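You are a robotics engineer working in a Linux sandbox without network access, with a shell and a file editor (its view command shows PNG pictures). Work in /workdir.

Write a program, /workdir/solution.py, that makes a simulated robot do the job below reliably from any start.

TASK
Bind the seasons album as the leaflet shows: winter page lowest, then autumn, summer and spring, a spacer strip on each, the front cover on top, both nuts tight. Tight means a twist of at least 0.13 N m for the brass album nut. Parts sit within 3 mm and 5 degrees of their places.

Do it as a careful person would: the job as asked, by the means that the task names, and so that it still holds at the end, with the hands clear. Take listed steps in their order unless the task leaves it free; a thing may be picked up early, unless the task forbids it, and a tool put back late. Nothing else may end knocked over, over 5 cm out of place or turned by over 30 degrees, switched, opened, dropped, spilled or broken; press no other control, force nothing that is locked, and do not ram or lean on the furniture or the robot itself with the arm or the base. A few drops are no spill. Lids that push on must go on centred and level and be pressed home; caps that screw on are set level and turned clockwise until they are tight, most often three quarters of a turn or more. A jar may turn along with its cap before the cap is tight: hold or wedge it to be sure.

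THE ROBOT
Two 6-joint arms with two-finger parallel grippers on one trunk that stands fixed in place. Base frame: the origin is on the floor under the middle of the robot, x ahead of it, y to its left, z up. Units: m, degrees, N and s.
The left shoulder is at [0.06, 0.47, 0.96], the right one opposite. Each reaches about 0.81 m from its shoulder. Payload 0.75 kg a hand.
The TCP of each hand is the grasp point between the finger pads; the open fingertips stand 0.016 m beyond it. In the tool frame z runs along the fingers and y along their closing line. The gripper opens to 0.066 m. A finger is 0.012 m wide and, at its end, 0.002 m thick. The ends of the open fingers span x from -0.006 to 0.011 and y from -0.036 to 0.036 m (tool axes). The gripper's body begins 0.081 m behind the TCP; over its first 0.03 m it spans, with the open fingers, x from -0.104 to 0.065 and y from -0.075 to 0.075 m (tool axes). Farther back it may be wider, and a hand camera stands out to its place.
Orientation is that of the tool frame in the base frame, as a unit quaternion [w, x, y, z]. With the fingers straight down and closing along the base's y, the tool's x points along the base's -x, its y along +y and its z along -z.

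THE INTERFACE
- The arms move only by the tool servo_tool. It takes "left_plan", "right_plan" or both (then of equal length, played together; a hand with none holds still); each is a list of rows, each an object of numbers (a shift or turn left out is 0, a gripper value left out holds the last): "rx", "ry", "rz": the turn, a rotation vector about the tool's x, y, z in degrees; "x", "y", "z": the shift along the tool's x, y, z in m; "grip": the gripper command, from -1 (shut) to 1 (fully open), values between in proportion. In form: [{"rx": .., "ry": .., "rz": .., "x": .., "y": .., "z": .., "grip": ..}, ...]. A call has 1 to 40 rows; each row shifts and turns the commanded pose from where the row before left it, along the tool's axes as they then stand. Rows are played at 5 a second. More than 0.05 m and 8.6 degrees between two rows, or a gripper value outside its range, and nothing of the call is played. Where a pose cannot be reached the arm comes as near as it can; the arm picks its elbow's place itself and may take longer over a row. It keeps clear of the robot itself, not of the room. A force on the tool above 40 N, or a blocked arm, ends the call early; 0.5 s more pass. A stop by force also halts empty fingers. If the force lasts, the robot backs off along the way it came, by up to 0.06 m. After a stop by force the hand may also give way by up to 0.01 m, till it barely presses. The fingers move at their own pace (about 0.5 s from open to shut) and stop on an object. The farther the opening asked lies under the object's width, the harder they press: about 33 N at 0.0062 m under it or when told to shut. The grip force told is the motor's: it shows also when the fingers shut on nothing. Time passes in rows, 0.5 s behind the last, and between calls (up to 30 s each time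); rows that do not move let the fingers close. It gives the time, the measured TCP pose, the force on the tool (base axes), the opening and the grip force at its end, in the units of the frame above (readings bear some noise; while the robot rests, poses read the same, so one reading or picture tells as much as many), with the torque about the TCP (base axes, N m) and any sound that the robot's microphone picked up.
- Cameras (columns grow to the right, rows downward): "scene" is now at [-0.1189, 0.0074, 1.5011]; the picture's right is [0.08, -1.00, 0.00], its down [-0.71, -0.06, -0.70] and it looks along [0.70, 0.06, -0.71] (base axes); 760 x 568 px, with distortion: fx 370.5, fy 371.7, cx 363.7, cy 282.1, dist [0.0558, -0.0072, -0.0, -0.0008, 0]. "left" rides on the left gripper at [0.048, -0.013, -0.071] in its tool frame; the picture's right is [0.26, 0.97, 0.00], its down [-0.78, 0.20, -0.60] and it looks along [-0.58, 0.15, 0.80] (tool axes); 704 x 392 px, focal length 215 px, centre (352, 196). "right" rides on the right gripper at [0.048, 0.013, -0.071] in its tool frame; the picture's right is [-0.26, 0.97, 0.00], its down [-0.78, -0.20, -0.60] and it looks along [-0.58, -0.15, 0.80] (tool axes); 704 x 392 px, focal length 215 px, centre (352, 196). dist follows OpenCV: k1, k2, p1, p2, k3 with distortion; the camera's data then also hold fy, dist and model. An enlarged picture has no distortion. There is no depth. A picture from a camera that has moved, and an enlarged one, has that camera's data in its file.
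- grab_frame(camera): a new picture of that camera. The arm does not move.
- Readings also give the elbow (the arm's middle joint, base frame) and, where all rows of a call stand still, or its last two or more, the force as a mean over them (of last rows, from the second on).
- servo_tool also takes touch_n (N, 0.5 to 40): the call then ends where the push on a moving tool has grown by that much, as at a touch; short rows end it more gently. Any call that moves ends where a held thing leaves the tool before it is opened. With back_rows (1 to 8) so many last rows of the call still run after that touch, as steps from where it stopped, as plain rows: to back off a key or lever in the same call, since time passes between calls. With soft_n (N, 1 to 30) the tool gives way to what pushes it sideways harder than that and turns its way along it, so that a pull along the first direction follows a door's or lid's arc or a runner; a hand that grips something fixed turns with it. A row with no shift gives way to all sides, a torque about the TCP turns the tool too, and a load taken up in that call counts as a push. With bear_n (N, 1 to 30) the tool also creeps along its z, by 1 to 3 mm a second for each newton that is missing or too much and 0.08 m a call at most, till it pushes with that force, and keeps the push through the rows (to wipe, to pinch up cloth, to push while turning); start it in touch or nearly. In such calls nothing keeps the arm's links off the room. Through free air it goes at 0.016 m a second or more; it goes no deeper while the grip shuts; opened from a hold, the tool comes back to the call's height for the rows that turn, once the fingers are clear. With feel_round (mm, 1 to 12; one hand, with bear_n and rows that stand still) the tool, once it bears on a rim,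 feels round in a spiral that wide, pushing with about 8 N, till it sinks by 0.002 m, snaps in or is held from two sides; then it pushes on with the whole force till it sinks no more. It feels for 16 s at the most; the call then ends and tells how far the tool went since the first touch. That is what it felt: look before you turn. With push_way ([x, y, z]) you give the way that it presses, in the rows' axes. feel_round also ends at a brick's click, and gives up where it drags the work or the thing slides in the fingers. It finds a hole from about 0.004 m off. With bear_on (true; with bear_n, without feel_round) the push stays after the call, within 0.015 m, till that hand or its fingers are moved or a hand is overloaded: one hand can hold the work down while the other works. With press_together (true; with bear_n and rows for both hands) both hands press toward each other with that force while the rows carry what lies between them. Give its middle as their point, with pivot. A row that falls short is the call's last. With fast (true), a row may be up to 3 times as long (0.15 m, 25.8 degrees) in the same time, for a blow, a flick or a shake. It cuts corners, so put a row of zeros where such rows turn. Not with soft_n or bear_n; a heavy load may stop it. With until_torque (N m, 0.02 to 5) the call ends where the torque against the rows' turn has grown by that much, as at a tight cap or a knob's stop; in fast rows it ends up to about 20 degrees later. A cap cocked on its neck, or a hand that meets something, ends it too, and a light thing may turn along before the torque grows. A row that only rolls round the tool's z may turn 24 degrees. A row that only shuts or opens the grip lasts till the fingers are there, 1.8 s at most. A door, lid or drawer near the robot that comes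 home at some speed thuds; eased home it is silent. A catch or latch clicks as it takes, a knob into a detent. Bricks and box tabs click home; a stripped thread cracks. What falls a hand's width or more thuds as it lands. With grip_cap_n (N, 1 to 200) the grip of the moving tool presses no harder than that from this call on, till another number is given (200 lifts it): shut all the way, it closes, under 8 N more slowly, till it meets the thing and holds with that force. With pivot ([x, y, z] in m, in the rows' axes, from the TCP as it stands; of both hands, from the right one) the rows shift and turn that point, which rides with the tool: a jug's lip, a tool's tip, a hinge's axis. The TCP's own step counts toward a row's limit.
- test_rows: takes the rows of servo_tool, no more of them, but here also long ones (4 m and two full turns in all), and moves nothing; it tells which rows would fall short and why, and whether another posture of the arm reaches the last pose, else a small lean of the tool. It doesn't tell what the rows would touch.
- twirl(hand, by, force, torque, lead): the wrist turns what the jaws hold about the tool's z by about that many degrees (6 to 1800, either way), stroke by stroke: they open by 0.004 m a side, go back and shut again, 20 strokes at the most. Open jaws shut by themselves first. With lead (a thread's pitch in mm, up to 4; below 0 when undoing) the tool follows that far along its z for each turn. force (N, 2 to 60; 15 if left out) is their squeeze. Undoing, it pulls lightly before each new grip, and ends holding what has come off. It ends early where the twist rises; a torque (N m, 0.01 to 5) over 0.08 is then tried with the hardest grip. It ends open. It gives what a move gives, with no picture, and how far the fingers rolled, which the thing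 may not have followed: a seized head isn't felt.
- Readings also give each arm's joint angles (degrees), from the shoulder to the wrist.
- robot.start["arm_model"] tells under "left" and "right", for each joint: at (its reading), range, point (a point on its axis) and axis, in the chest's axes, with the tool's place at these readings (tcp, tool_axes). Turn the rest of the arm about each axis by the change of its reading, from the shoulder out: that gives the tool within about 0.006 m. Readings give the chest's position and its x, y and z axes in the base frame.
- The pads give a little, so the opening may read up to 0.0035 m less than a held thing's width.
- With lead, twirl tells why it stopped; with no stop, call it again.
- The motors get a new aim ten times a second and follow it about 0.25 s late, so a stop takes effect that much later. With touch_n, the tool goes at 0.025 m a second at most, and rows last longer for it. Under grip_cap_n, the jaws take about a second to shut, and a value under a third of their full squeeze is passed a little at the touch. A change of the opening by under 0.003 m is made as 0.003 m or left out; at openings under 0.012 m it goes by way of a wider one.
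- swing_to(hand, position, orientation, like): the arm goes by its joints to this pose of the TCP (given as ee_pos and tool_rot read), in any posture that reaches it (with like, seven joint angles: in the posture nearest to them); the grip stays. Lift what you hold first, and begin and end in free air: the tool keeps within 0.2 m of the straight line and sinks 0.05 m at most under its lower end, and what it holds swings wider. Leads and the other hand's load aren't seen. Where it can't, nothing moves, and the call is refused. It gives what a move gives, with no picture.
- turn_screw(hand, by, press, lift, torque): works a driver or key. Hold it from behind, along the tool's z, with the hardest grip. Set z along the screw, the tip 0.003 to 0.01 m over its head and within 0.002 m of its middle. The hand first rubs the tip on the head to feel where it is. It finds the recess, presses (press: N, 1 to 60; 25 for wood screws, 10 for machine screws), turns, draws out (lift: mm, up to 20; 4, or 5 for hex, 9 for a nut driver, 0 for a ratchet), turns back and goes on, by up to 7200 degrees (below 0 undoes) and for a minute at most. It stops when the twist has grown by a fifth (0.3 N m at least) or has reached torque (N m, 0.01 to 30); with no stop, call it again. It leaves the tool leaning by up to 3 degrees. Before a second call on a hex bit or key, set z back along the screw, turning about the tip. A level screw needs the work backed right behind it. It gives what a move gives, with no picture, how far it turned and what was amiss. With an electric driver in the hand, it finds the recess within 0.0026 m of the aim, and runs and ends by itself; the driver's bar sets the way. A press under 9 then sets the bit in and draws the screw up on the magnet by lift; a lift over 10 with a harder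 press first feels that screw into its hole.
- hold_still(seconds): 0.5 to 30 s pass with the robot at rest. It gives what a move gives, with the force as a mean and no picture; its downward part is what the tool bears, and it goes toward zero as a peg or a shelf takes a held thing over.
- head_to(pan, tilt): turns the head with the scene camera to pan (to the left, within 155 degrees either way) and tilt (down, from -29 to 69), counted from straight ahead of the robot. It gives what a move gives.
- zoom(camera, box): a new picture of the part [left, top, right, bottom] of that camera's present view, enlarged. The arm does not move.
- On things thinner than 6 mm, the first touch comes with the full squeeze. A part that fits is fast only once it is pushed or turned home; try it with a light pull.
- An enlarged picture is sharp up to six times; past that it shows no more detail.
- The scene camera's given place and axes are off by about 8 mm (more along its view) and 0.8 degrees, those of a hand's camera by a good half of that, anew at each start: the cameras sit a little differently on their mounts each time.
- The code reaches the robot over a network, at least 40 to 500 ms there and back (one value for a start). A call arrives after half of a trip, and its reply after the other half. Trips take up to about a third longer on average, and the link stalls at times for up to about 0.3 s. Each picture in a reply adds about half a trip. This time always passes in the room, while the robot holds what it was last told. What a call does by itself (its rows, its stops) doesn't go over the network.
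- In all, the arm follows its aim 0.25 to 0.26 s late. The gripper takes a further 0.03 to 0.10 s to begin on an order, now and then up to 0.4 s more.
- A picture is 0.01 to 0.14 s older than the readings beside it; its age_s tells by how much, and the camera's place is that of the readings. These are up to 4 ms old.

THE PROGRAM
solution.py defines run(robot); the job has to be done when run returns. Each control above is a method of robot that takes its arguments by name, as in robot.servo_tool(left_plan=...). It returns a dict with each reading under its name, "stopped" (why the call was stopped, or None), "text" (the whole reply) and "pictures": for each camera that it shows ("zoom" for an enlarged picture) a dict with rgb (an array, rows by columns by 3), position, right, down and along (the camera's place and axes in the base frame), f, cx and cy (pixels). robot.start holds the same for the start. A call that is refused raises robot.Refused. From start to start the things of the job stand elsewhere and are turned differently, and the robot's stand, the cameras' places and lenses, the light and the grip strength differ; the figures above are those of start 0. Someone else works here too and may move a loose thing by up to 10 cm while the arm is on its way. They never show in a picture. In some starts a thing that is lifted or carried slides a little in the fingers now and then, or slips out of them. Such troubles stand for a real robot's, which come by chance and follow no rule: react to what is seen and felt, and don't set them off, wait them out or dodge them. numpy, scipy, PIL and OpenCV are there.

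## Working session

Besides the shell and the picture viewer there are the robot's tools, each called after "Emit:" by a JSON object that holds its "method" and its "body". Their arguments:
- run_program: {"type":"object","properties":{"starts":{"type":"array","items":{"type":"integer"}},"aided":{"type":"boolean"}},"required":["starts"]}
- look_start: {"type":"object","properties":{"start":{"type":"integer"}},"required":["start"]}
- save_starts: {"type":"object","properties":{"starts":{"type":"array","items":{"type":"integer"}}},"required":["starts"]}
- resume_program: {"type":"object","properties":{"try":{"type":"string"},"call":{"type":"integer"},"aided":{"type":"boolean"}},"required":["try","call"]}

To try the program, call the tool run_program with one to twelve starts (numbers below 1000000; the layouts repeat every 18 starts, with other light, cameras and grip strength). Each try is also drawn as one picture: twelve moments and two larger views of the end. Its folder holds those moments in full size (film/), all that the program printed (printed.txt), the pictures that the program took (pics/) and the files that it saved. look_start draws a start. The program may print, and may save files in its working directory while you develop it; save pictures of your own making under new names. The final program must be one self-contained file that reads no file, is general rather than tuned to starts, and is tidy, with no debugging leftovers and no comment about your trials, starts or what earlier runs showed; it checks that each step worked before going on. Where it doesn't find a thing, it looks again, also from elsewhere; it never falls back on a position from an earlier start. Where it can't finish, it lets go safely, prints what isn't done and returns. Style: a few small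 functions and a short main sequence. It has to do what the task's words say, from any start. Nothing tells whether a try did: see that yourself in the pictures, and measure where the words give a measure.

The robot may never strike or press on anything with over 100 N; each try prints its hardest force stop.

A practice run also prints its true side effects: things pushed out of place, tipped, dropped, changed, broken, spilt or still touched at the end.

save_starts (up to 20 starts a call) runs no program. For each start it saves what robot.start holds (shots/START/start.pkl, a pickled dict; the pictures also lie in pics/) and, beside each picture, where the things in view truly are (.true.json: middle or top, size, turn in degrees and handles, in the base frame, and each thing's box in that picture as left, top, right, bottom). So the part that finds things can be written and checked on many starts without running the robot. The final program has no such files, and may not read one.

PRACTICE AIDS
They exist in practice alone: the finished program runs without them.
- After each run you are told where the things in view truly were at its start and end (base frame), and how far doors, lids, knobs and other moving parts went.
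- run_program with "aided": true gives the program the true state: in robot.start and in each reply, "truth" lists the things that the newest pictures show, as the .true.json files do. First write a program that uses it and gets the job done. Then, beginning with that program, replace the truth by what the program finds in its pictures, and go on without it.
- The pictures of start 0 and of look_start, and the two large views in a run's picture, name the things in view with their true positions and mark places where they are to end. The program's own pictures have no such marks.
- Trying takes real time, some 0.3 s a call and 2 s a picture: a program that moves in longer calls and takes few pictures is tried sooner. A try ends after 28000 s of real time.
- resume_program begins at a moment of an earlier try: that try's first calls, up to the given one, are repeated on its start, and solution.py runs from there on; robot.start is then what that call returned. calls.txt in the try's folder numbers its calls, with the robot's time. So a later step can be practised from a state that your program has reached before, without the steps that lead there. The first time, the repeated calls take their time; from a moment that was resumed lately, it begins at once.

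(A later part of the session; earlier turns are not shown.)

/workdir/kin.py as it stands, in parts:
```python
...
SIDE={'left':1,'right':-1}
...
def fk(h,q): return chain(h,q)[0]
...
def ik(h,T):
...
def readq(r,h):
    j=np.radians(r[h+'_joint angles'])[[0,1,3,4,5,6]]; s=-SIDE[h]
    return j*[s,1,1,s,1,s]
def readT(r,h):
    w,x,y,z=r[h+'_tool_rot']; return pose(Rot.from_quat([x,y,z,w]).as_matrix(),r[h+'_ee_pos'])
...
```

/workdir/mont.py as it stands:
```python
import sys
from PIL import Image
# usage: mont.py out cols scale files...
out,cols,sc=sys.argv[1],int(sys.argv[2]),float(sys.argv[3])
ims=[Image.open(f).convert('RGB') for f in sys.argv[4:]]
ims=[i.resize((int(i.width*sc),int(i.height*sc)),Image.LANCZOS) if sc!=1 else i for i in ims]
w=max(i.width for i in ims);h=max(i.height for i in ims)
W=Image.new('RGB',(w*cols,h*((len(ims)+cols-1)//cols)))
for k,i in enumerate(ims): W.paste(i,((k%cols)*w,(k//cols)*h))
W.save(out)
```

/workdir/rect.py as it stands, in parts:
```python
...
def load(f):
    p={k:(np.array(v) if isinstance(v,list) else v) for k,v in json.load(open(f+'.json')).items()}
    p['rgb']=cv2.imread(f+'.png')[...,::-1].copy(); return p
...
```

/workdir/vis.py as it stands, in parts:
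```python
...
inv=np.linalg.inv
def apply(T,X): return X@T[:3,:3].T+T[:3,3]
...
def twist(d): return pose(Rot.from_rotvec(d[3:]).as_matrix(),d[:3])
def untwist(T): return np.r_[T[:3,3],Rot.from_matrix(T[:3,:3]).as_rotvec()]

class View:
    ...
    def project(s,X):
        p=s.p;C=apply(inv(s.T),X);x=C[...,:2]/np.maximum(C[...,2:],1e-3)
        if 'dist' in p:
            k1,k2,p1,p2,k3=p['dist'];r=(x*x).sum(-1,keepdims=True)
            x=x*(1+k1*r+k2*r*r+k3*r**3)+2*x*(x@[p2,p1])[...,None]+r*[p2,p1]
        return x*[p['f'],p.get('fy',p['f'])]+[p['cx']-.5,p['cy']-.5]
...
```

Emit:
{"method": "run_program", "body": {"starts": [0,2,4,5,10,13,15,7], "aided": true}}

```text
start 0: the program ran to its end; ended at 71 s after 57 calls; force stops 0; side effects: none; picture: runs/009_start0/film.png
truly, at the start (base frame, m): winter page middle [0.494, 0.385, 0.763], turned -90.0 degrees; spacer strip middle [0.606, -0.085, 0.753], turned -90.0 degrees; autumn page middle [0.606, 0.22, 0.763], turned -90.0 degrees; spacer strip middle [0.606, -0.14, 0.753], turned -90.0 degrees; summer page middle [0.606, 0.385, 0.763], turned -90.0 degrees; spacer strip middle [0.606, -0.195, 0.753], turned -90.0 degrees; spring page middle [0.494, -0.12, 0.763], turned -90.0 degrees; spacer strip middle [0.606, -0.25, 0.753], turned -90.0 degrees; album front cover middle [0.477, 0.161, 0.763], turned 97.0 degrees; brass album nut middle [0.504, -0.24, 0.754], turned -90.0 degrees; brass album nut middle [0.492, -0.288, 0.754], turned 77.0 degrees; album board middle [0.546, 0.05, 0.748], turned -90.0 degrees; album back cover middle [0.606, 0.05, 0.782], turned -90.0 degrees
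truly, at the end (base frame, m): winter page middle [0.494, 0.385, 0.763], turned -90.0 degrees; spacer strip middle [0.606, -0.085, 0.753], turned -90.0 degrees; autumn page middle [0.606, 0.22, 0.763], turned -90.0 degrees; spacer strip middle [0.606, -0.14, 0.753], turned -90.0 degrees; summer page middle [0.606, 0.385, 0.763], turned -90.0 degrees; spacer strip middle [0.606, -0.195, 0.753], turned -90.0 degrees; spring page middle [0.494, -0.12, 0.763], turned -90.0 degrees; spacer strip middle [0.606, -0.25, 0.753], turned -90.0 degrees; album front cover middle [0.477, 0.161, 0.763], turned 97.0 degrees; brass album nut middle [0.504, -0.24, 0.754], turned -90.0 degrees; brass album nut middle [0.492, -0.288, 0.754], turned 77.0 degrees; half-made scrapbook page middle [0.54, -0.645, 0.74], its own corners [[0.456, -0.58, 0.74], [0.475, -0.729, 0.74], [0.624, -0.71, 0.74], [0.605, -0.561, 0.74]], 100% lying open; card offcut middle [0.475, 0.74, 0.741], turned -125.0 degrees

start 2: the program ran to its end; ended at 59 s after 57 calls; force stops 0; side effects: none; picture: runs/009_start2/film.png
truly, at the start (base frame, m): winter page middle [0.344, 0.335, 0.763], turned -90.0 degrees; spacer strip middle [0.456, -0.135, 0.753], turned -90.0 degrees; autumn page middle [0.456, 0.17, 0.763], turned -90.0 degrees; spacer strip middle [0.456, -0.19, 0.753], turned -90.0 degrees; summer page middle [0.456, 0.335, 0.763], turned -90.0 degrees; spacer strip middle [0.456, -0.245, 0.753], turned -90.0 degrees; spring page middle [0.344, -0.17, 0.763], turned -90.0 degrees; spacer strip middle [0.447, -0.319, 0.753], turned -45.0 degrees; album front cover middle [0.344, 0.17, 0.764], turned -90.0 degrees; brass album nut middle [0.354, -0.29, 0.754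], turned -90.0 degrees; brass album nut middle [0.354, -0.35, 0.754], turned -90.0 degrees; album board middle [0.396, 0.0, 0.748], turned -90.0 degrees; album back cover middle [0.456, 0.0, 0.782], turned -90.0 degrees; word stamp middle [0.57, -0.23, 0.777], turned -90.0 degrees; album leaflet middle [0.624, 0.06, 0.876], turned -90.0 degrees; craft mat middle [0.62, 0.02, 0.741], turned -90.0 degrees
truly, at the end (base frame, m): winter page middle [0.344, 0.335, 0.763], turned -90.0 degrees; spacer strip middle [0.456, -0.135, 0.753], turned -90.0 degrees; autumn page middle [0.456, 0.17, 0.763], turned -90.0 degrees; spacer strip middle [0.456, -0.19, 0.753], turned -90.0 degrees; summer page middle [0.456, 0.335, 0.763], turned -90.0 degrees; spacer strip middle [0.456, -0.245, 0.753], turned -90.0 degrees; spring page middle [0.344, -0.17, 0.763], turned -90.0 degrees; spacer strip middle [0.447, -0.319, 0.753], turned -45.0 degrees; album front cover middle [0.344, 0.17, 0.764], turned -90.0 degrees; brass album nut middle [0.354, -0.29, 0.754], turned -90.0 degrees; brass album nut middle [0.354, -0.35, 0.754], turned -90.0 degrees; chipboard tag middle [0.544, -0.47, 0.8], turned -90.0 degrees; card offcut middle [0.325, 0.69, 0.741], turned -125.0 degrees; chipboard tag middle [0.566, -0.47, 0.8], turned -90.0 degrees; glitter jar middle [0.42, 0.71, 0.768], turned -80.0 degrees; half-made scrapbook page middle [0.39, -0.695, 0.74], its own corners [[0.306, -0.63, 0.74], [0.324, -0.779, 0.74], [0.473, -0.76, 0.74], [0.455, -0.612, 0.74]], 100% lying open

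start 4: the program ran to its end; ended at 50 s after 57 calls; force stops 0; side effects: none; picture: runs/009_start4/film.png
truly, at the start (base frame, m): winter page middle [0.444, 0.285, 0.763], turned -90.0 degrees; spacer strip middle [0.556, -0.185, 0.753], turned -90.0 degrees; autumn page middle [0.556, 0.12, 0.763], turned -90.0 degrees; spacer strip middle [0.556, -0.24, 0.753], turned -90.0 degrees; summer page middle [0.556, 0.285, 0.763], turned -90.0 degrees; spacer strip middle [0.556, -0.295, 0.753], turned -90.0 degrees; spring page middle [0.444, -0.22, 0.763], turned -90.0 degrees; spacer strip middle [0.556, -0.35, 0.753], turned -90.0 degrees; album front cover middle [0.444, 0.12, 0.764], turned -90.0 degrees; brass album nut middle [0.436, -0.344, 0.754], turned 14.0 degrees; brass album nut middle [0.454, -0.4, 0.754], turned -90.0 degrees; album board middle [0.496, -0.05, 0.748], turned -90.0 degrees; album back cover middle [0.556, -0.05, 0.782], turned -90.0 degrees; album leaflet middle [0.724, 0.01, 0.876], turned -90.0 degrees; ink pad middle [0.72, 0.37, 0.748], turned -90.0 degrees; craft mat middle [0.72, -0.03, 0.741], turned -90.0 degrees
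truly, at the end (base frame, m): winter page middle [0.444, 0.285, 0.763], turned -90.0 degrees; spacer strip middle [0.556, -0.185, 0.753], turned -90.0 degrees; autumn page middle [0.556, 0.12, 0.763], turned -90.0 degrees; spacer strip middle [0.556, -0.24, 0.753], turned -90.0 degrees; summer page middle [0.556, 0.285, 0.763], turned -90.0 degrees; spacer strip middle [0.556, -0.295, 0.753], turned -90.0 degrees; spring page middle [0.444, -0.22, 0.763], turned -90.0 degrees; spacer strip middle [0.556, -0.35, 0.753], turned -90.0 degrees; album front cover middle [0.444, 0.12, 0.764], turned -90.0 degrees; brass album nut middle [0.436, -0.344, 0.754], turned 14.0 degrees; brass album nut middle [0.454, -0.4, 0.754], turned -90.0 degrees; card offcut middle [0.425, 0.64, 0.741], turned -125.0 degrees; glitter jar middle [0.52, 0.66, 0.768], turned -80.0 degrees; chipboard tag middle [0.644, -0.52, 0.8], turned -90.0 degrees; glue bottle middle [0.6, 0.65, 0.8], turned -110.0 degrees; half-made scrapbook page middle [0.49, -0.745, 0.74], its own corners [[0.406, -0.68, 0.74], [0.424, -0.829, 0.74], [0.573, -0.811, 0.74], [0.555, -0.662, 0.74]], 100% lying open

start 5: the program ran to its end; ended at 57 s after 57 calls; force stops 0; side effects: none; picture: runs/009_start5/film.png
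truly, at the start (base frame, m): winter page middle [0.394, 0.485, 0.763], turned -90.0 degrees; spacer strip middle [0.506, 0.015, 0.753], turned -90.0 degrees; autumn page middle [0.506, 0.32, 0.763], turned -90.0 degrees; spacer strip middle [0.506, -0.04, 0.753], turned -90.0 degrees; summer page middle [0.506, 0.485, 0.763], turned -90.0 degrees; spacer strip middle [0.506, -0.095, 0.753], turned -90.0 degrees; spring page middle [0.394, -0.02, 0.763], turned -90.0 degrees; spacer strip middle [0.506, -0.15, 0.753], turned -90.0 degrees; album front cover middle [0.394, 0.32, 0.764], turned -90.0 degrees; brass album nut middle [0.404, -0.14, 0.754], turned -90.0 degrees; brass album nut middle [0.407, -0.177, 0.754], turned -90.0 degrees; album board middle [0.446, 0.15, 0.748], turned -90.0 degrees; album back cover middle [0.506, 0.15, 0.782], turned -90.0 degrees; word stamp middle [0.62, -0.08, 0.777], turned -90.0 degrees; word stamp middle [0.62, -0.18, 0.777], turned -90.0 degrees; ink pad middle [0.67, 0.57, 0.748], turned -90.0 degrees
truly, at the end (base frame, m): winter page middle [0.394, 0.485, 0.763], turned -90.0 degrees; spacer strip middle [0.506, 0.015, 0.753], turned -90.0 degrees; autumn page middle [0.506, 0.32, 0.763], turned -90.0 degrees; spacer strip middle [0.506, -0.04, 0.753], turned -90.0 degrees; summer page middle [0.506, 0.485, 0.763], turned -90.0 degrees; spacer strip middle [0.506, -0.095, 0.753], turned -90.0 degrees; spring page middle [0.394, -0.02, 0.763], turned -90.0 degrees; spacer strip middle [0.506, -0.15, 0.753], turned -90.0 degrees; album front cover middle [0.394, 0.32, 0.764], turned -90.0 degrees; brass album nut middle [0.404, -0.14, 0.754], turned -90.0 degrees; brass album nut middle [0.407, -0.177, 0.754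], turned -90.0 degrees; half-made scrapbook page middle [0.44, -0.545, 0.74], its own corners [[0.356, -0.48, 0.74], [0.374, -0.629, 0.74], [0.523, -0.611, 0.74], [0.505, -0.462, 0.74]], 100% lying open; flat card middle [0.609, -0.49, 0.8], turned 0.0 degrees; flat card middle [0.631, -0.49, 0.8], turned 0.0 degrees; chipboard tag middle [0.594, -0.32, 0.8], turned -90.0 degrees; flat card middle [0.647, -0.49, 0.8], turned 180.0 degrees

start 10: the program ran to its end; ended at 55 s after 57 calls; force stops 0; side effects: none; picture: runs/009_start10/film.png
truly, at the start (base frame, m): winter page middle [0.294, 0.285, 0.763], turned -90.0 degrees; spacer strip middle [0.406, -0.185, 0.753], turned -90.0 degrees; autumn page middle [0.406, 0.12, 0.763], turned -90.0 degrees; spacer strip middle [0.406, -0.24, 0.753], turned -90.0 degrees; summer page middle [0.406, 0.285, 0.763], turned -90.0 degrees; spacer strip middle [0.406, -0.295, 0.753], turned -90.0 degrees; spring page middle [0.294, -0.22, 0.763], turned -90.0 degrees; spacer strip middle [0.406, -0.35, 0.753], turned -90.0 degrees; album front cover middle [0.294, 0.12, 0.764], turned -90.0 degrees; brass album nut middle [0.304, -0.34, 0.754], turned -90.0 degrees; brass album nut middle [0.304, -0.4, 0.754], turned -90.0 degrees; album board middle [0.346, -0.05, 0.748], turned -90.0 degrees; album back cover middle [0.406, -0.05, 0.782], turned -90.0 degrees; album leaflet middle [0.574, 0.01, 0.876], turned -90.0 degrees; word stamp middle [0.52, -0.28, 0.777], turned -90.0 degrees; craft mat middle [0.57, -0.03, 0.741], turned -90.0 degrees
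truly, at the end (base frame, m): winter page middle [0.294, 0.285, 0.763], turned -90.0 degrees; spacer strip middle [0.406, -0.185, 0.753], turned -90.0 degrees; autumn page middle [0.406, 0.12, 0.763], turned -90.0 degrees; spacer strip middle [0.406, -0.24, 0.753], turned -90.0 degrees; summer page middle [0.406, 0.285, 0.763], turned -90.0 degrees; spacer strip middle [0.406, -0.295, 0.753], turned -90.0 degrees; spring page middle [0.294, -0.22, 0.763], turned -90.0 degrees; spacer strip middle [0.406, -0.35, 0.753], turned -90.0 degrees; album front cover middle [0.294, 0.12, 0.764], turned -90.0 degrees; brass album nut middle [0.304, -0.34, 0.754], turned -90.0 degrees; brass album nut middle [0.304, -0.4, 0.754], turned -90.0 degrees; chipboard tag middle [0.495, -0.52, 0.8], turned -90.0 degrees; glitter jar middle [0.37, 0.66, 0.768], turned -80.0 degrees; chipboard tag middle [0.517, -0.52, 0.8], turned -90.0 degrees; glue bottle middle [0.45, 0.65, 0.8], turned -110.0 degrees; card offcut middle [0.275, 0.64, 0.741], turned -125.0 degrees

start 13: the program ran to its end; ended at 62 s after 57 calls; force stops 0; side effects: none; picture: runs/009_start13/film.png
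truly, at the start (base frame, m): winter page middle [0.444, 0.435, 0.763], turned -90.0 degrees; spacer strip middle [0.556, -0.035, 0.753], turned -90.0 degrees; autumn page middle [0.556, 0.27, 0.763], turned -90.0 degrees; spacer strip middle [0.556, -0.09, 0.753], turned -90.0 degrees; summer page middle [0.556, 0.435, 0.763], turned -90.0 degrees; spacer strip middle [0.556, -0.145, 0.753], turned -90.0 degrees; spring page middle [0.444, -0.07, 0.763], turned -90.0 degrees; spacer strip middle [0.556, -0.2, 0.753], turned -90.0 degrees; album front cover middle [0.428, 0.286, 0.764], turned 92.0 degrees; brass album nut middle [0.454, -0.19, 0.754], turned -90.0 degrees; brass album nut middle [0.441, -0.268, 0.754], turned 159.0 degrees; album board middle [0.496, 0.1, 0.748], turned -90.0 degrees; album back cover middle [0.556, 0.1, 0.782], turned -90.0 degrees; album leaflet middle [0.724, 0.16, 0.876], turned -90.0 degrees; ink pad middle [0.72, 0.52, 0.748], turned -90.0 degrees
truly, at the end (base frame, m): winter page middle [0.444, 0.435, 0.763], turned -90.0 degrees; spacer strip middle [0.556, -0.035, 0.753], turned -90.0 degrees; autumn page middle [0.556, 0.27, 0.763], turned -90.0 degrees; spacer strip middle [0.556, -0.09, 0.753], turned -90.0 degrees; summer page middle [0.556, 0.435, 0.763], turned -90.0 degrees; spacer strip middle [0.556, -0.145, 0.753], turned -90.0 degrees; spring page middle [0.444, -0.07, 0.763], turned -90.0 degrees; spacer strip middle [0.556, -0.2, 0.753], turned -90.0 degrees; album front cover middle [0.428, 0.286, 0.764], turned 92.0 degrees; brass album nut middle [0.454, -0.19, 0.754], turned -90.0 degrees; brass album nut middle [0.441, -0.268, 0.754], turned 159.0 degrees; half-made scrapbook page middle [0.49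, -0.595, 0.74], its own corners [[0.406, -0.53, 0.74], [0.425, -0.679, 0.74], [0.574, -0.66, 0.74], [0.555, -0.511, 0.74]], 100% lying open; flat card middle [0.659, -0.54, 0.8], turned 0.0 degrees; chipboard tag middle [0.645, -0.37, 0.8], turned -90.0 degrees; card offcut middle [0.425, 0.79, 0.741], turned -125.0 degrees

start 15: the program ran to its end; ended at 66 s after 57 calls; force stops 0; side effects: none; picture: runs/009_start15/film.png
truly, at the start (base frame, m): winter page middle [0.394, 0.335, 0.763], turned -90.0 degrees; spacer strip middle [0.506, -0.135, 0.753], turned -90.0 degrees; autumn page middle [0.506, 0.17, 0.763], turned -90.0 degrees; spacer strip middle [0.506, -0.19, 0.753], turned -90.0 degrees; summer page middle [0.506, 0.335, 0.763], turned -90.0 degrees; spacer strip middle [0.506, -0.245, 0.753], turned -90.0 degrees; spring page middle [0.394, -0.17, 0.763], turned -90.0 degrees; spacer strip middle [0.506, -0.3, 0.753], turned -90.0 degrees; album front cover middle [0.38, 0.139, 0.763], turned -1.0 degrees; brass album nut middle [0.404, -0.29, 0.754], turned -90.0 degrees; brass album nut middle [0.404, -0.35, 0.754], turned -90.0 degrees; album board middle [0.446, 0.0, 0.748], turned -90.0 degrees; album back cover middle [0.506, 0.0, 0.782], turned -90.0 degrees; word stamp middle [0.62, -0.23, 0.777], turned -90.0 degrees; album leaflet middle [0.674, 0.06, 0.876], turned -90.0 degrees; craft mat middle [0.67, 0.02, 0.741], turned -90.0 degrees
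truly, at the end (base frame, m): winter page middle [0.394, 0.335, 0.763], turned -90.0 degrees; spacer strip middle [0.506, -0.135, 0.753], turned -90.0 degrees; autumn page middle [0.506, 0.17, 0.763], turned -90.0 degrees; spacer strip middle [0.506, -0.19, 0.753], turned -90.0 degrees; summer page middle [0.506, 0.335, 0.763], turned -90.0 degrees; spacer strip middle [0.506, -0.245, 0.753], turned -90.0 degrees; spring page middle [0.394, -0.17, 0.763], turned -90.0 degrees; spacer strip middle [0.506, -0.3, 0.753], turned -90.0 degrees; album front cover middle [0.38, 0.139, 0.763], turned -1.0 degrees; brass album nut middle [0.404, -0.29, 0.754], turned -90.0 degrees; brass album nut middle [0.404, -0.35, 0.754], turned -90.0 degrees; card offcut middle [0.375, 0.69, 0.741], turned -125.0 degrees; chipboard tag middle [0.595, -0.47, 0.8], turned -90.0 degrees; glitter jar middle [0.47, 0.71, 0.768], turned -80.0 degrees; half-made scrapbook page middle [0.44, -0.695, 0.74], its own corners [[0.356, -0.63, 0.74], [0.375, -0.779, 0.74], [0.524, -0.76, 0.74], [0.505, -0.611, 0.74]], 100% lying open; chipboard tag middle [0.617, -0.47, 0.8], turned -90.0 degrees

start 7: the program ran to its end; ended at 59 s after 57 calls; force stops 0; side effects: none; picture: runs/009_start7/film.png
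truly, at the start (base frame, m): winter page middle [0.344, 0.385, 0.763], turned -90.0 degrees; spacer strip middle [0.456, -0.085, 0.753], turned -90.0 degrees; autumn page middle [0.456, 0.22, 0.763], turned -90.0 degrees; spacer strip middle [0.456, -0.131, 0.753], turned -94.0 degrees; summer page middle [0.456, 0.385, 0.763], turned -90.0 degrees; spacer strip middle [0.456, -0.195, 0.753], turned -90.0 degrees; spring page middle [0.344, -0.12, 0.763], turned -90.0 degrees; spacer strip middle [0.456, -0.25, 0.753], turned -90.0 degrees; album front cover middle [0.344, 0.22, 0.764], turned -90.0 degrees; brass album nut middle [0.354, -0.24, 0.754], turned -90.0 degrees; brass album nut middle [0.354, -0.3, 0.754], turned -90.0 degrees; album board middle [0.396, 0.05, 0.748], turned -90.0 degrees; album back cover middle [0.456, 0.05, 0.782], turned -90.0 degrees; word stamp middle [0.57, -0.18, 0.777], turned -90.0 degrees; album leaflet middle [0.624, 0.11, 0.876], turned -90.0 degrees; craft mat middle [0.62, 0.07, 0.741], turned -90.0 degrees
truly, at the end (base frame, m): winter page middle [0.344, 0.385, 0.763], turned -90.0 degrees; spacer strip middle [0.456, -0.085, 0.753], turned -90.0 degrees; autumn page middle [0.456, 0.22, 0.763], turned -90.0 degrees; spacer strip middle [0.456, -0.131, 0.753], turned -94.0 degrees; summer page middle [0.456, 0.385, 0.763], turned -90.0 degrees; spacer strip middle [0.456, -0.195, 0.753], turned -90.0 degrees; spring page middle [0.344, -0.12, 0.763], turned -90.0 degrees; spacer strip middle [0.456, -0.25, 0.753], turned -90.0 degrees; album front cover middle [0.344, 0.22, 0.764], turned -90.0 degrees; brass album nut middle [0.354, -0.24, 0.754], turned -90.0 degrees; brass album nut middle [0.354, -0.3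, 0.754], turned -90.0 degrees; half-made scrapbook page middle [0.39, -0.645, 0.74], its own corners [[0.306, -0.58, 0.74], [0.324, -0.729, 0.74], [0.473, -0.71, 0.74], [0.455, -0.562, 0.74]], 100% lying open; chipboard tag middle [0.544, -0.42, 0.8], turned -90.0 degrees; flat card middle [0.559, -0.59, 0.8], turned 0.0 degrees; chipboard tag middle [0.566, -0.42, 0.8], turned -90.0 degrees; flat card middle [0.581, -0.59, 0.8], turned 0.0 degrees
```

```bash
cd /workdir && ls runs/009_start0/pics/*.png | xargs -n1 basename | tr '\n' ' '; python3 mont.py v/a.png 2 0.9 runs/009_start0/pics/00[4567]_zoom.png; python3 - <<'E'
import pickle,cv2,numpy as np
L=pickle.load(open('runs/009_start15/log.pkl','rb'))
ims=[p['rgb'][...,::-1] for t,p,_,r in L if 'zoom' in t or 'grip' in t]
print([(t,r['left_gripper_width'],r['right_gripper_width'],p['f'],p['cx'],p['cy']) for t,p,_,r in L if 'zoom' in t or 'grip' in t])
cv2.imwrite('v/b.png',np.hstack([np.vstack(ims[:3]),np.vstack(ims[3:])]))
E
```

```text
000_left.png 000_right.png 000_scene.png 003_scene.png 004_zoom.png 005_zoom.png 006_zoom.png 007_zoom.png 011_left.png 014_left.png 015_zoom.png 018_zoom.png 020_zoom.png 025_left.png 029_left.png 032_left.png 036_left.png 041_right.png 045_right.png 046_zoom.png 048_zoom.png 051_zoom.png 056_right.png 059_right.png 063_right.png 066_right.png [('leftzoom', 0.066, 0.066, 430.5, 352.0, 292.0), ('leftgrip', 0.033, 0.066, 430.5, 352.0, 292.0), ('leftgrip', 0.0, 0.066, 430.5, 352.0, 292.0), ('rightzoom', 0.0654, 0.066, 430.5, 352.0, 292.0), ('rightgrip', 0.0654, 0.033, 430.5, 352.0, 292.0), ('rightgrip', 0.0654, 0.0, 430.5, 352.0, 292.0)]
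```

View /workdir/v/a.png

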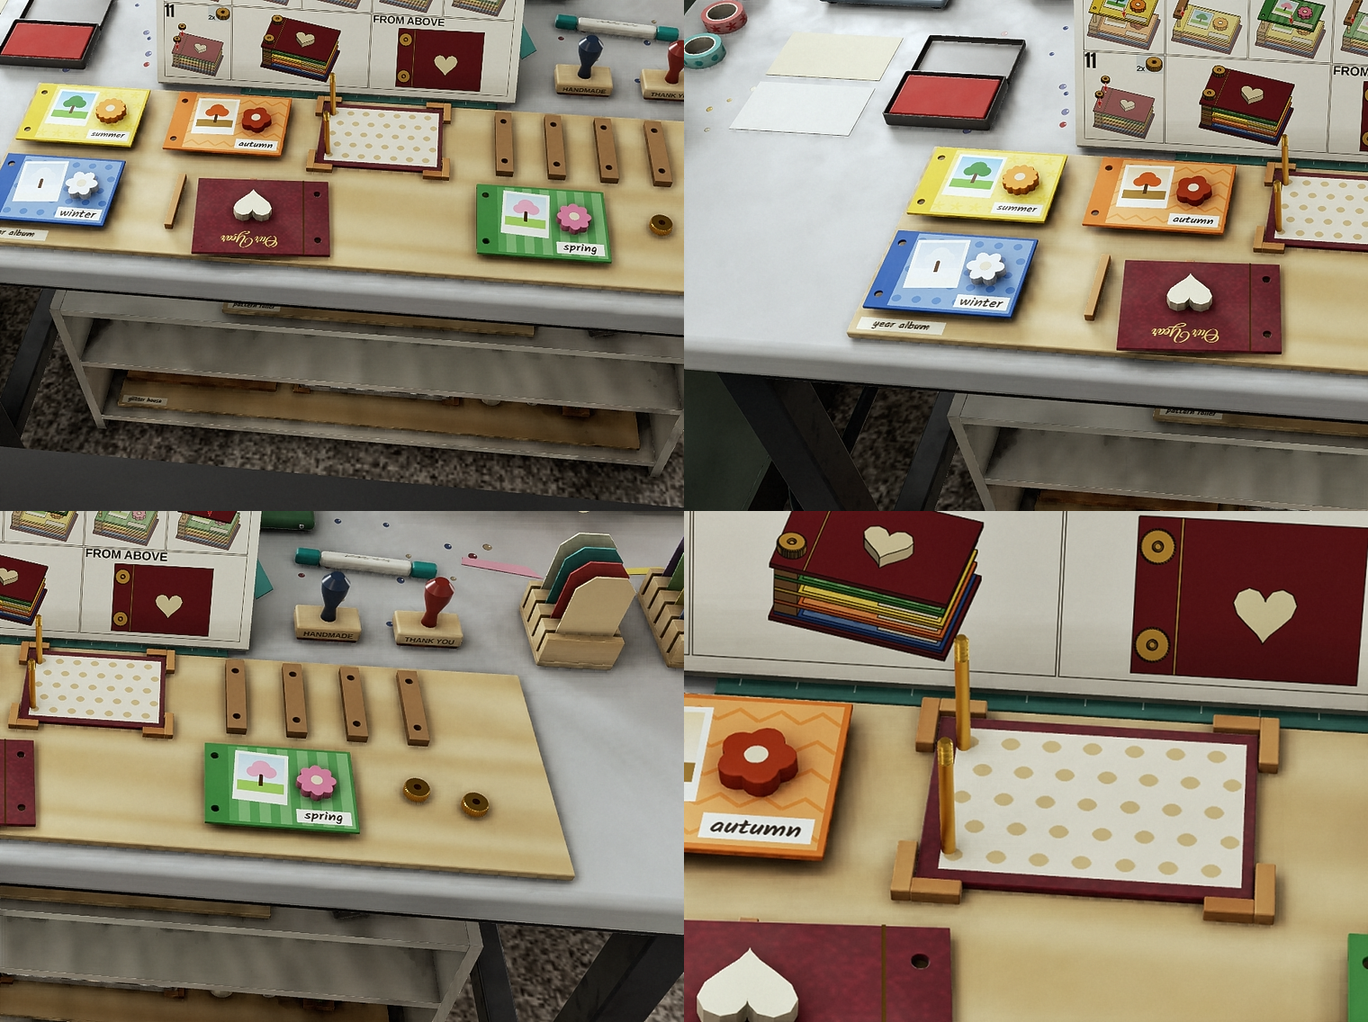

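View /workdir/v/b.png

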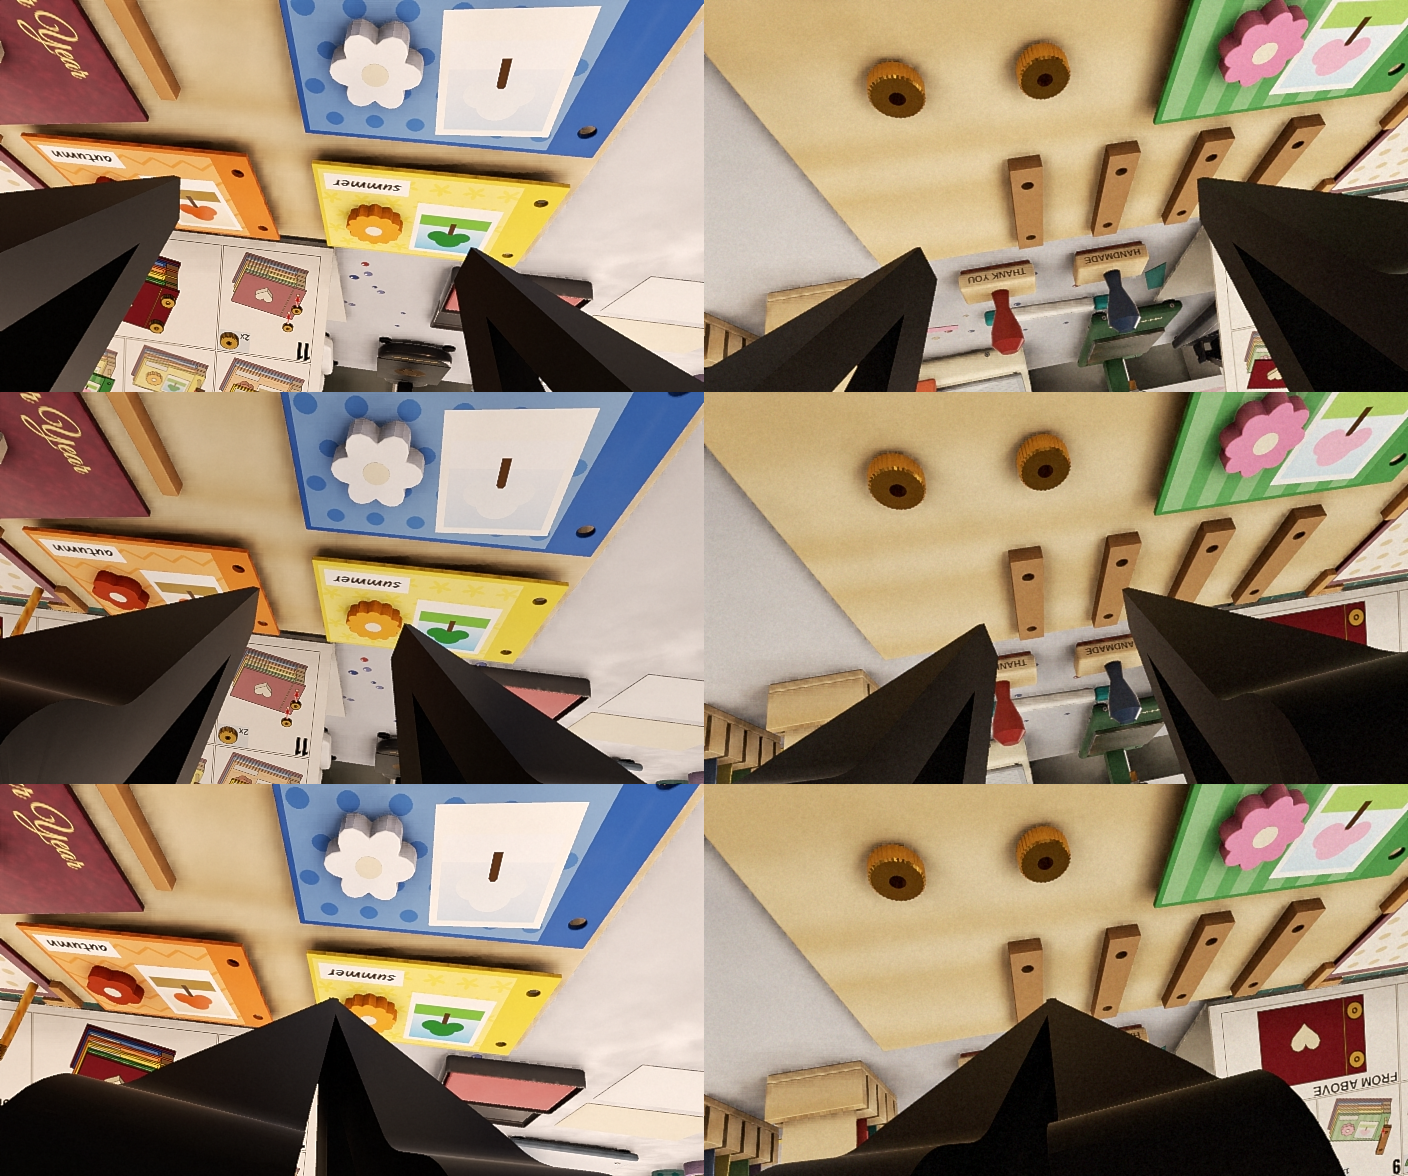

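```bash
cd /workdir && cat > t2.py <<'E'
import pickle,glob
from vis import *
from scipy.optimize import least_squares
from scipy.ndimage import map_coordinates,distance_transform_edt as edt
np.set_printoptions(precision=2,suppress=True,linewidth=200)
D=[];k=0
for f in sorted(glob.glob('runs/009_*/log.pkl')):
    L=pickle.load(open(f,'rb'))
    for h in SIDE:
        for t,p,_,r in L:
            if t in(h+'zoom',h+'grip'):
                v=View(p);m=cv2.GaussianBlur(p['rgb'].max(2).astype('f4'),(0,0),.7)<105
                sd=cv2.GaussianBlur((edt(~m)-edt(m)).astype('f4'),(0,0),1)
                Tr=readT(r,h);D.append((k,h,v,sd,r[h+'_gripper_width'],Tr))
                if k<2: print(t,Tr[:3,3]*1000,np.degrees(ik(h,Tr)),untwist(inv(Tr)@v.T)*[1e3,1e3,1e3,57.3,57.3,57.3])
        k+=1
def pts(g,w):
    a,e,dx1,dy1,dx2,dy2,dw=g;P=[]
    for s in(1,-1):
        y=w/2+dw
        for t in np.linspace(.002,.03,10): P.append([a+dx1*t,s*(y+e+dy1*t),.016-t])
        if w>.01:
            for t in np.linspace(.002,.03,10): P.append([-a-dx2*t,s*(y+dy2*t),.016-t])
            if w>.05:
              for t in np.linspace(-.8,.8,5): P.append([a*t,s*y,.016])
        P.append([a,s*(y+e/2),.016])
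    return np.array(P)
def res(x):
    R=[]
    for j,h,v,sd,w,Tr in D:
        d=x[7+6*j:13+6*j];uv=v.project(apply(Tr@twist(d),pts(x[:7],w)))
        R.append(map_coordinates(sd,uv.T[::-1],order=1,mode='nearest')*((uv[:,1]<388)))
    return np.r_[np.concatenate(R),(x[7:].reshape(-1,6)/[.003,.003,.003,.006,.006,.006]).ravel(),(x[0]-.006)/.003]
x=np.r_[.006,.002,.3,.3,.3,.1,0,np.zeros(6*k)]
for fs in(10,3,.7):
    r=least_squares(res,x,loss='cauchy',f_scale=fs,x_scale=np.r_[.001,.001,.05,.05,.05,.05,.001,np.tile([.001]*3+[.01]*3,k)],diff_step=None,max_nfev=40);x=r.x
    print(x[:7]*[1e3,1e3,1,1,1,1,1e3],np.median(abs(r.fun)))
M=x[7:].reshape(-1,6)*[1e3,1e3,1e3,57.3,57.3,57.3];print(M,M.mean(0))
ims=[]
for j,h,v,sd,w,Tr in D[:6]:
    im=v.p['rgb'][...,::-1].copy()
    for u in v.project(apply(Tr@twist(x[7+6*j:13+6*j]),pts(x[:7],w))): cv2.circle(im,tuple(int(c*16) for c in u),24,(0,255,0),-1,cv2.LINE_AA,4)
    ims.append(im[150:])
cv2.imwrite('v/b.png',np.hstack([np.vstack(ims[:3]),np.vstack(ims[3:])]))
E
time python3 t2.py
```

```text
leftzoom [448.3 332.9 864.8] [-23.69   7.58 128.9   38.31  14.24 -49.85] [ 49.66 -11.91 -71.9  -31.17 -23.95  72.46]
leftgrip [447.6 332.3 864.8] [-23.69   7.46 129.21  38.68  13.72 -49.97] [ 49.53 -12.52 -71.7  -31.17 -23.9   72.41]
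leftgrip [447.8 332.2 865. ] [-23.74   7.45 129.25  39.4   13.65 -50.81] [ 49.39 -12.26 -71.48 -31.15 -23.92  72.43]
rightzoom [ 454.5 -249.7  862.6] [ 32.81  13.61 120.27 -31.5   15.91  42.29] [ 48.25  11.38 -71.66 -25.73 -33.28 100.76]
rightgrip [ 454.2 -250.   862.9] [ 32.8   13.51 120.35 -31.44  15.92  42.22] [ 48.17  11.54 -71.49 -25.75 -33.28 100.76]
rightgrip [ 454.2 -250.   863.1] [ 32.78  13.46 120.45 -31.66  15.74  42.57] [ 48.12  11.72 -71.52 -25.68 -33.28 100.76]
[5.25 0.17 0.26 0.34 0.17 0.02 0.51] 0.9873688817024231
[5.27 0.16 0.26 0.34 0.17 0.02 0.51] 0.9266958832740784
[5.26 0.02 0.25 0.36 0.2  0.03 0.35] 0.7634274959564209
[[ 5.27  3.06  0.99 -1.86  0.64 -0.59]
 [-2.23  4.32  8.16  0.83  0.24 -0.2 ]
 [ 0.2   0.45  0.65 -1.21 -0.04 -0.11]
 [ 1.61  2.03  4.34  0.53  0.59  0.64]
 [ 5.71 -0.43 -3.12 -1.78  0.76 -0.43]
 [-0.06 -2.55 -0.27  1.81 -0.23  0.67]
 [ 0.52 -6.6   0.5   0.05  0.11  0.24]
 [-1.15 -0.42  4.42  0.94  0.01  0.  ]
 [ 9.5  -2.39 -3.68 -0.05  1.76  0.12]
 [ 7.45  0.86 -0.48  0.68  0.97 -0.12]
 [-6.29  1.11  8.76 -1.03 -0.12 -0.46]
 [ 0.74 -0.35 -3.86  0.52 -0.57 -0.21]
 [ 0.02 -0.7  -0.14 -0.35  0.18 -0.01]
 [ 5.33  5.72 -5.21  0.34  0.57  0.31]
 [ 9.98 -6.47 -1.5  -0.47  1.55  0.22]
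 [ 1.41 -1.68  2.72  0.65  0.53  0.77]] [ 2.38 -0.25  0.77 -0.02  0.43  0.05]
real	0m49.420s
user	1m0.372s
sys	0m0.441s
```

View /workdir/v/b.png

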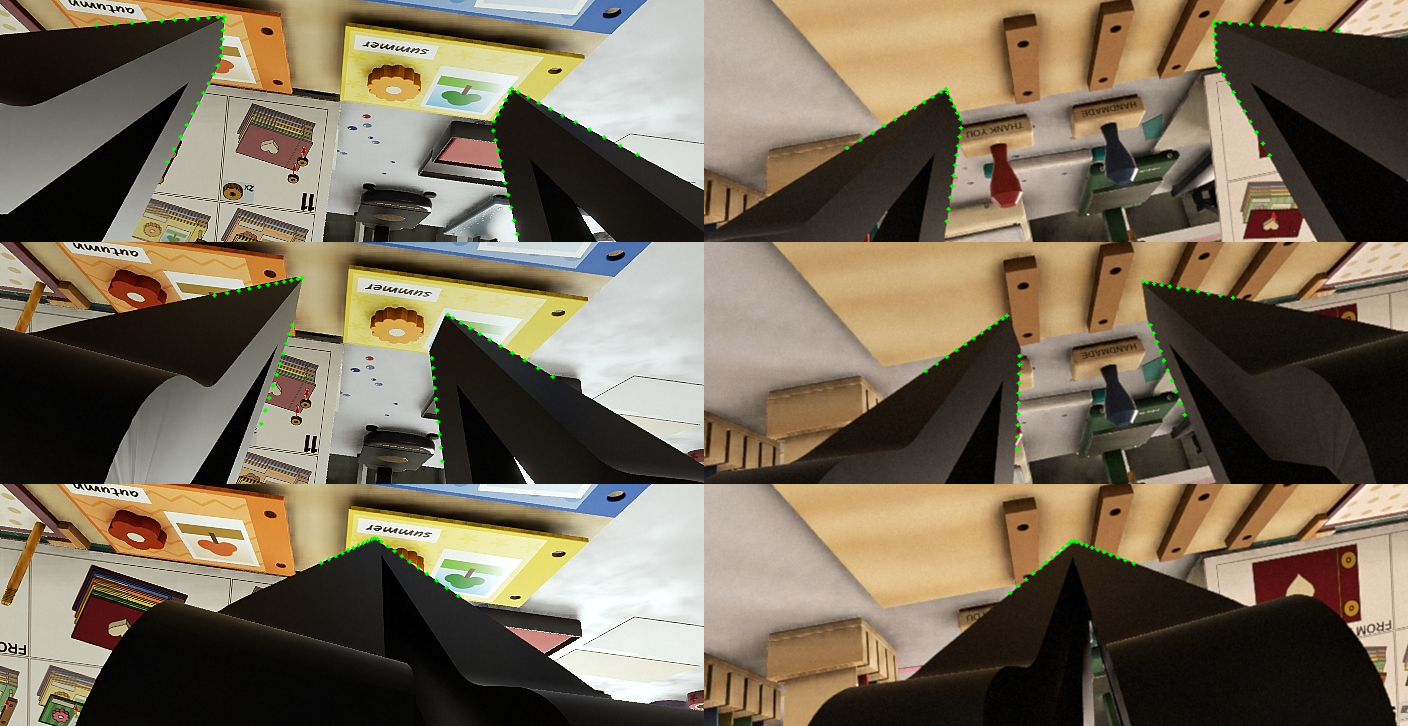

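```bash
cd /workdir && cat > t3.py <<'E'
import pickle,glob
from vis import *
np.set_printoptions(precision=2,suppress=True,linewidth=200)
for s in (15,0,4):
    L=pickle.load(open(f'runs/009_start{s}/log.pkl','rb'));st=pickle.load(open(f'shots/{s}/start.pkl','rb'))
    for h in SIDE:
        M=inv(readT(st,h))@View(st['pictures'][h]).T
        print(s,h,M[:3,3]*1000)
        for t,p,_,r in L:
            if t.startswith(h):
                q=np.degrees(ik(h,readT(r,h)));q2=np.degrees(ik(h,View(p).T@inv(M)))
                print('  ',t.ljust(10),r['t'],q,q2-q,p['age_s'])
    if s==0:break
E
python3 t3.py
```

```text
15 left [ 49.01 -13.7  -70.72]
   left       9.6 [-23.3   20.64  91.62  -0.01  69.05  53.06] [-0.26  0.22 -0.31  0.18  0.16 -0.45] 0.081
   left       13.8 [-35.15  -3.81 143.76  52.19  11.54 -64.7 ] [-0.1  -0.07 -0.11 -0.68  0.27  0.66] 0.094
   leftzoom   13.8 [-35.15  -3.81 143.76  52.19  11.54 -64.7 ] [-0.09 -0.07 -0.11 -0.7   0.26  0.69] 0.102
   leftgrip   16.3 [-35.17  -3.91 143.79  50.24  11.58 -63.23] [-0.08 -0.03 -0.12 -0.53  0.23  0.47] 0.095
   leftgrip   18.4 [-35.35  -3.87 143.71  50.14  12.4  -63.1 ] [ 0.03 -0.1  -0.03 -0.48  0.04  0.52] 0.098
   left       24.0 [-44.21  20.69  93.49   9.54  61.92 -61.68] [ 0.01 -0.05 -0.01 -0.03  0.07 -0.02] 0.083
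   left       26.9 [-54.22  31.87  81.99  20.31  49.76 -50.04] [ 0.04 -0.01 -0.16 -0.05  0.23  0.02] 0.076
   left       30.3 [-45.26  38.44  70.83  -0.41  52.33   1.11] [ 0.01  0.22 -0.49 -0.08  0.38  0.11] 0.092
   left       33.6 [-32.82  23.6   92.04 -11.23  55.01  44.2 ] [-0.16  0.17 -0.32  0.25  0.17 -0.29] 0.077
15 right [ 47.39  12.49 -70.98]
   right      39.0 [ 23.31  20.76  91.53  -0.02  69.13 -53.2 ] [-0.09 -0.16  0.21 -0.14 -0.22 -0.04] 0.1
   right      43.3 [ 35.25  -4.   143.53 -50.7   12.07  63.56] [-0.11 -0.01  0.08 -0.48 -0.02  0.41] 0.076
   rightzoom  43.3 [ 35.25  -4.   143.53 -50.7   12.07  63.56] [-0.1  -0.01  0.1  -0.57 -0.03  0.51] 0.071
   rightgrip  45.8 [ 35.38  -4.01 143.57 -51.69  12.22  64.71] [-0.09  0.06  0.04 -0.56 -0.08  0.6 ] 0.071
   rightgrip  47.9 [ 35.41  -4.04 143.67 -52.27  12.11  65.09] [-0.13  0.04  0.07 -0.43 -0.07  0.36] 0.097
   right      53.4 [44.35 20.66 93.63 -9.53 61.99 61.81] [-0.03  0.08 -0.13  0.07  0.15  0.01] 0.072
   right      56.5 [ 54.17  31.98  81.8  -20.01  49.51  49.74] [ 0.02 -0.11  0.24 -0.19 -0.1   0.17] 0.075
   right      59.8 [45.32 38.43 71.01  0.33 52.2  -1.38] [-0.07 -0.1   0.19 -0.03 -0.17 -0.01] 0.091
   right      63.1 [ 32.77  23.52  92.07  11.13  54.96 -44.36] [-0.14 -0.12  0.16 -0.04 -0.07 -0.06] 0.096
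0 left [ 49.67 -12.15 -70.56]
   left       10.8 [-13.91  35.47  67.01  -0.01  79.22  52.43] [-0.13 -0.28  0.55 -0.02 -0.29 -0.2 ] 0.033
   left       15.0 [-23.69   7.58 128.9   38.31  14.24 -49.85] [ 0.02 -0.26  0.07 -0.62  0.14  0.71] 0.024
   leftzoom   15.0 [-23.69   7.58 128.9   38.31  14.24 -49.85] [ 0.01 -0.28  0.09 -0.6   0.14  0.68] 0.03
   leftgrip   17.7 [-23.69   7.46 129.21  38.68  13.72 -49.97] [-0.08 -0.2   0.01 -0.54  0.21  0.48] 0.034
   leftgrip   19.8 [-23.74   7.45 129.25  39.4   13.65 -50.81] [-0.02 -0.16 -0.02 -0.7   0.15  0.72] 0.048
   left       26.1 [-33.08  31.64  75.54   8.92  69.01 -59.14] [ 0.09 -0.07  0.02 -0.02  0.04  0.07] 0.051
   left       29.3 [-44.64  40.35  67.05  18.44  55.43 -46.31] [-0.   -0.03 -0.13 -0.06  0.22 -0.04] 0.057
   left       32.9 [-36.41  48.38  52.55  -0.47  60.58   1.36] [-0.08 -0.1   0.14  0.02 -0.09 -0.12] 0.026
   left       36.4 [-23.33  33.05  76.64 -10.5   60.91  42.01] [-0.17 -0.21  0.25  0.08 -0.02 -0.24] 0.025
0 right [ 48.12  11.7  -70.95]
   right      42.6 [ 23.02  42.78  54.5    1.56  83.15 -53.69] [-0.02 -0.25  0.49 -0.01 -0.15  0.04] 0.034
   right      46.9 [ 32.81  13.61 120.27 -31.5   15.91  42.29] [-0.09 -0.13  0.07  0.69 -0.01 -0.71] 0.022
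   rightzoom  46.9 [ 32.81  13.61 120.27 -31.5   15.91  42.29] [-0.08 -0.14  0.09  0.69 -0.01 -0.7 ] 0.031
   rightgrip  49.6 [ 32.8   13.51 120.35 -31.44  15.92  42.22] [-0.07 -0.11  0.06  0.63 -0.03 -0.63] 0.039
   rightgrip  51.8 [ 32.78  13.46 120.45 -31.66  15.74  42.57] [-0.03 -0.09  0.01  0.67  0.06 -0.63] 0.046
   right      57.9 [41.   43.55 54.66 -8.69 77.99 57.05] [-0.04 -0.07  0.09  0.09 -0.13  0.01] 0.042
   right      61.4 [ 52.5   49.38  55.1  -25.66  53.19  51.68] [ 0.01 -0.11  0.14  0.06 -0.1   0.05] 0.024
   right      65.0 [42.37 50.39 53.49  0.58 46.   -1.44] [-0.01 -0.16  0.24  0.24  0.02 -0.19] 0.04
   right      68.4 [ 31.67  46.27  53.48   9.27  71.04 -39.08] [-0.01 -0.37  0.65  0.   -0.24 -0.09] 0.049
```

```bash
cd /workdir && cat > t3.py <<'E'
import pickle,glob
from vis import *
np.set_printoptions(precision=2,suppress=True,linewidth=200)
for s in (15,0):
    L=pickle.load(open(f'runs/009_start{s}/log.pkl','rb'));st=pickle.load(open(f'shots/{s}/start.pkl','rb'))
    for h in SIDE:
        M=inv(readT(st,h))@View(st['pictures'][h]).T
        print(s,h,M[:3,3]*1000,st[h+'_tool_rot'],st[h+'_ee_pos'],st['pictures'][h]['position'])
        for t,p,_,r in L:
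            if t.startswith(h):
                T=readT(r,h);T2=View(p).T@inv(M);d=untwist(inv(T)@T2);Tj=fk(h,readq(r,h))
                print('  ',t.ljust(10),d*[1e3,1e3,1e3,57.3,57.3,57.3],'world',(T2-T)[:3,3]*1e3,'joints',untwist(inv(T)@Tj)*[1e3,1e3,1e3,57.3,57.3,57.3])
        break
E
python3 t3.py
```

```text
15 left [ 49.01 -13.7  -70.72] [-0.008, 0.001, 1.0, 0.007] [0.3633, 0.2071, 1.0349] [0.32 0.19 1.11]
   left       [-1.69 -0.11  0.14 -0.05  0.18 -0.13] world [ 0.29 -1.67 -0.16] joints [ 0.34  0.12  0.4   0.01  0.14 -0.12]
   left       [-0.3  -0.16 -0.41 -0.09  0.07  0.05] world [-0.03 -0.16  0.51] joints [-0.07  0.06 -0.02 -0.1   0.04  0.15]
   leftzoom   [-0.3  -0.17 -0.41 -0.08  0.07  0.05] world [-0.04 -0.17  0.51] joints [-0.07  0.06 -0.02 -0.1   0.04  0.15]
   leftgrip   [-0.36 -0.16 -0.24 -0.08  0.06 -0.  ] world [ 0.11 -0.21  0.4 ] joints [-0.28 -0.16  0.38 -0.02  0.    0.01]
   leftgrip   [-0.35  0.05 -0.4   0.03 -0.01 -0.  ] world [0.08 0.02 0.53] joints [-0.18  0.06  0.3   0.03 -0.04  0.02]
   left       [ 0.02  0.14 -0.41 -0.    0.02 -0.05] world [-0.11  0.11  0.41] joints [ 0.   -0.11  0.43 -0.06  0.08  0.05]
   left       [-0.62  0.29 -0.63 -0.07  0.04 -0.09] world [0.37 0.18 0.83] joints [-0.16  0.24 -0.03 -0.08  0.05 -0.1 ]
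   left       [-0.91 -0.16 -0.04  0.07  0.11  0.06] world [ 0.48 -0.73  0.32] joints [0.34 0.34 0.44 0.06 0.1  0.08]
   left       [-1.09 -0.04  0.21 -0.08  0.15  0.04] world [ 0.31 -1.07  0.05] joints [ 0.15 -0.44  0.32 -0.03  0.11  0.15]
0 left [ 49.67 -12.15 -70.56] [-0.007, 0.001, 1.0, 0.006] [0.3631, 0.2071, 1.0178] [0.31 0.19 1.09]
   left       [-0.22 -1.75  0.33 -0.01 -0.02 -0.06] world [-1.52 -0.9  -0.29] joints [ 0.09  0.04  0.32 -0.09 -0.05 -0.03]
   left       [-0.07  0.17 -1.25  0.02  0.02  0.06] world [-0.6   0.25  1.09] joints [ 0.13 -0.26  0.08  0.06  0.03  0.16]
   leftzoom   [ 0.01  0.15 -1.31  0.02  0.03  0.07] world [-0.7   0.25  1.09] joints [ 0.13 -0.26  0.08  0.06  0.03  0.16]
   leftgrip   [-0.08 -0.39 -1.1   0.01  0.04  0.  ] world [-0.59 -0.31  0.95] joints [-0.07 -0.34  0.62  0.04  0.06  0.01]
   leftgrip   [-0.23 -0.18 -0.87  0.04  0.05  0.03] world [-0.32 -0.14  0.85] joints [-0.07 -0.09  0.26  0.06  0.03  0.09]
   left       [-0.56  0.59 -0.43  0.    0.01 -0.03] world [0.22 0.72 0.52] joints [ 0.15 -0.26  0.35 -0.    0.02  0.06]
   left       [-0.25 -0.01 -0.81 -0.03  0.06 -0.12] world [-0.1  -0.01  0.84] joints [ 0.16  0.36  0.78 -0.11  0.14 -0.05]
   left       [ 0.01 -0.86 -0.31  0.01 -0.05 -0.04] world [-0.61 -0.61  0.29] joints [ 0.13 -0.02  0.44  0.03 -0.01  0.02]
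   left       [-0.08 -1.65 -0.5  -0.01  0.07 -0.05] world [-1.45 -0.76  0.54] joints [-0.24 -0.18  0.31 -0.05  0.06  0.01]
```

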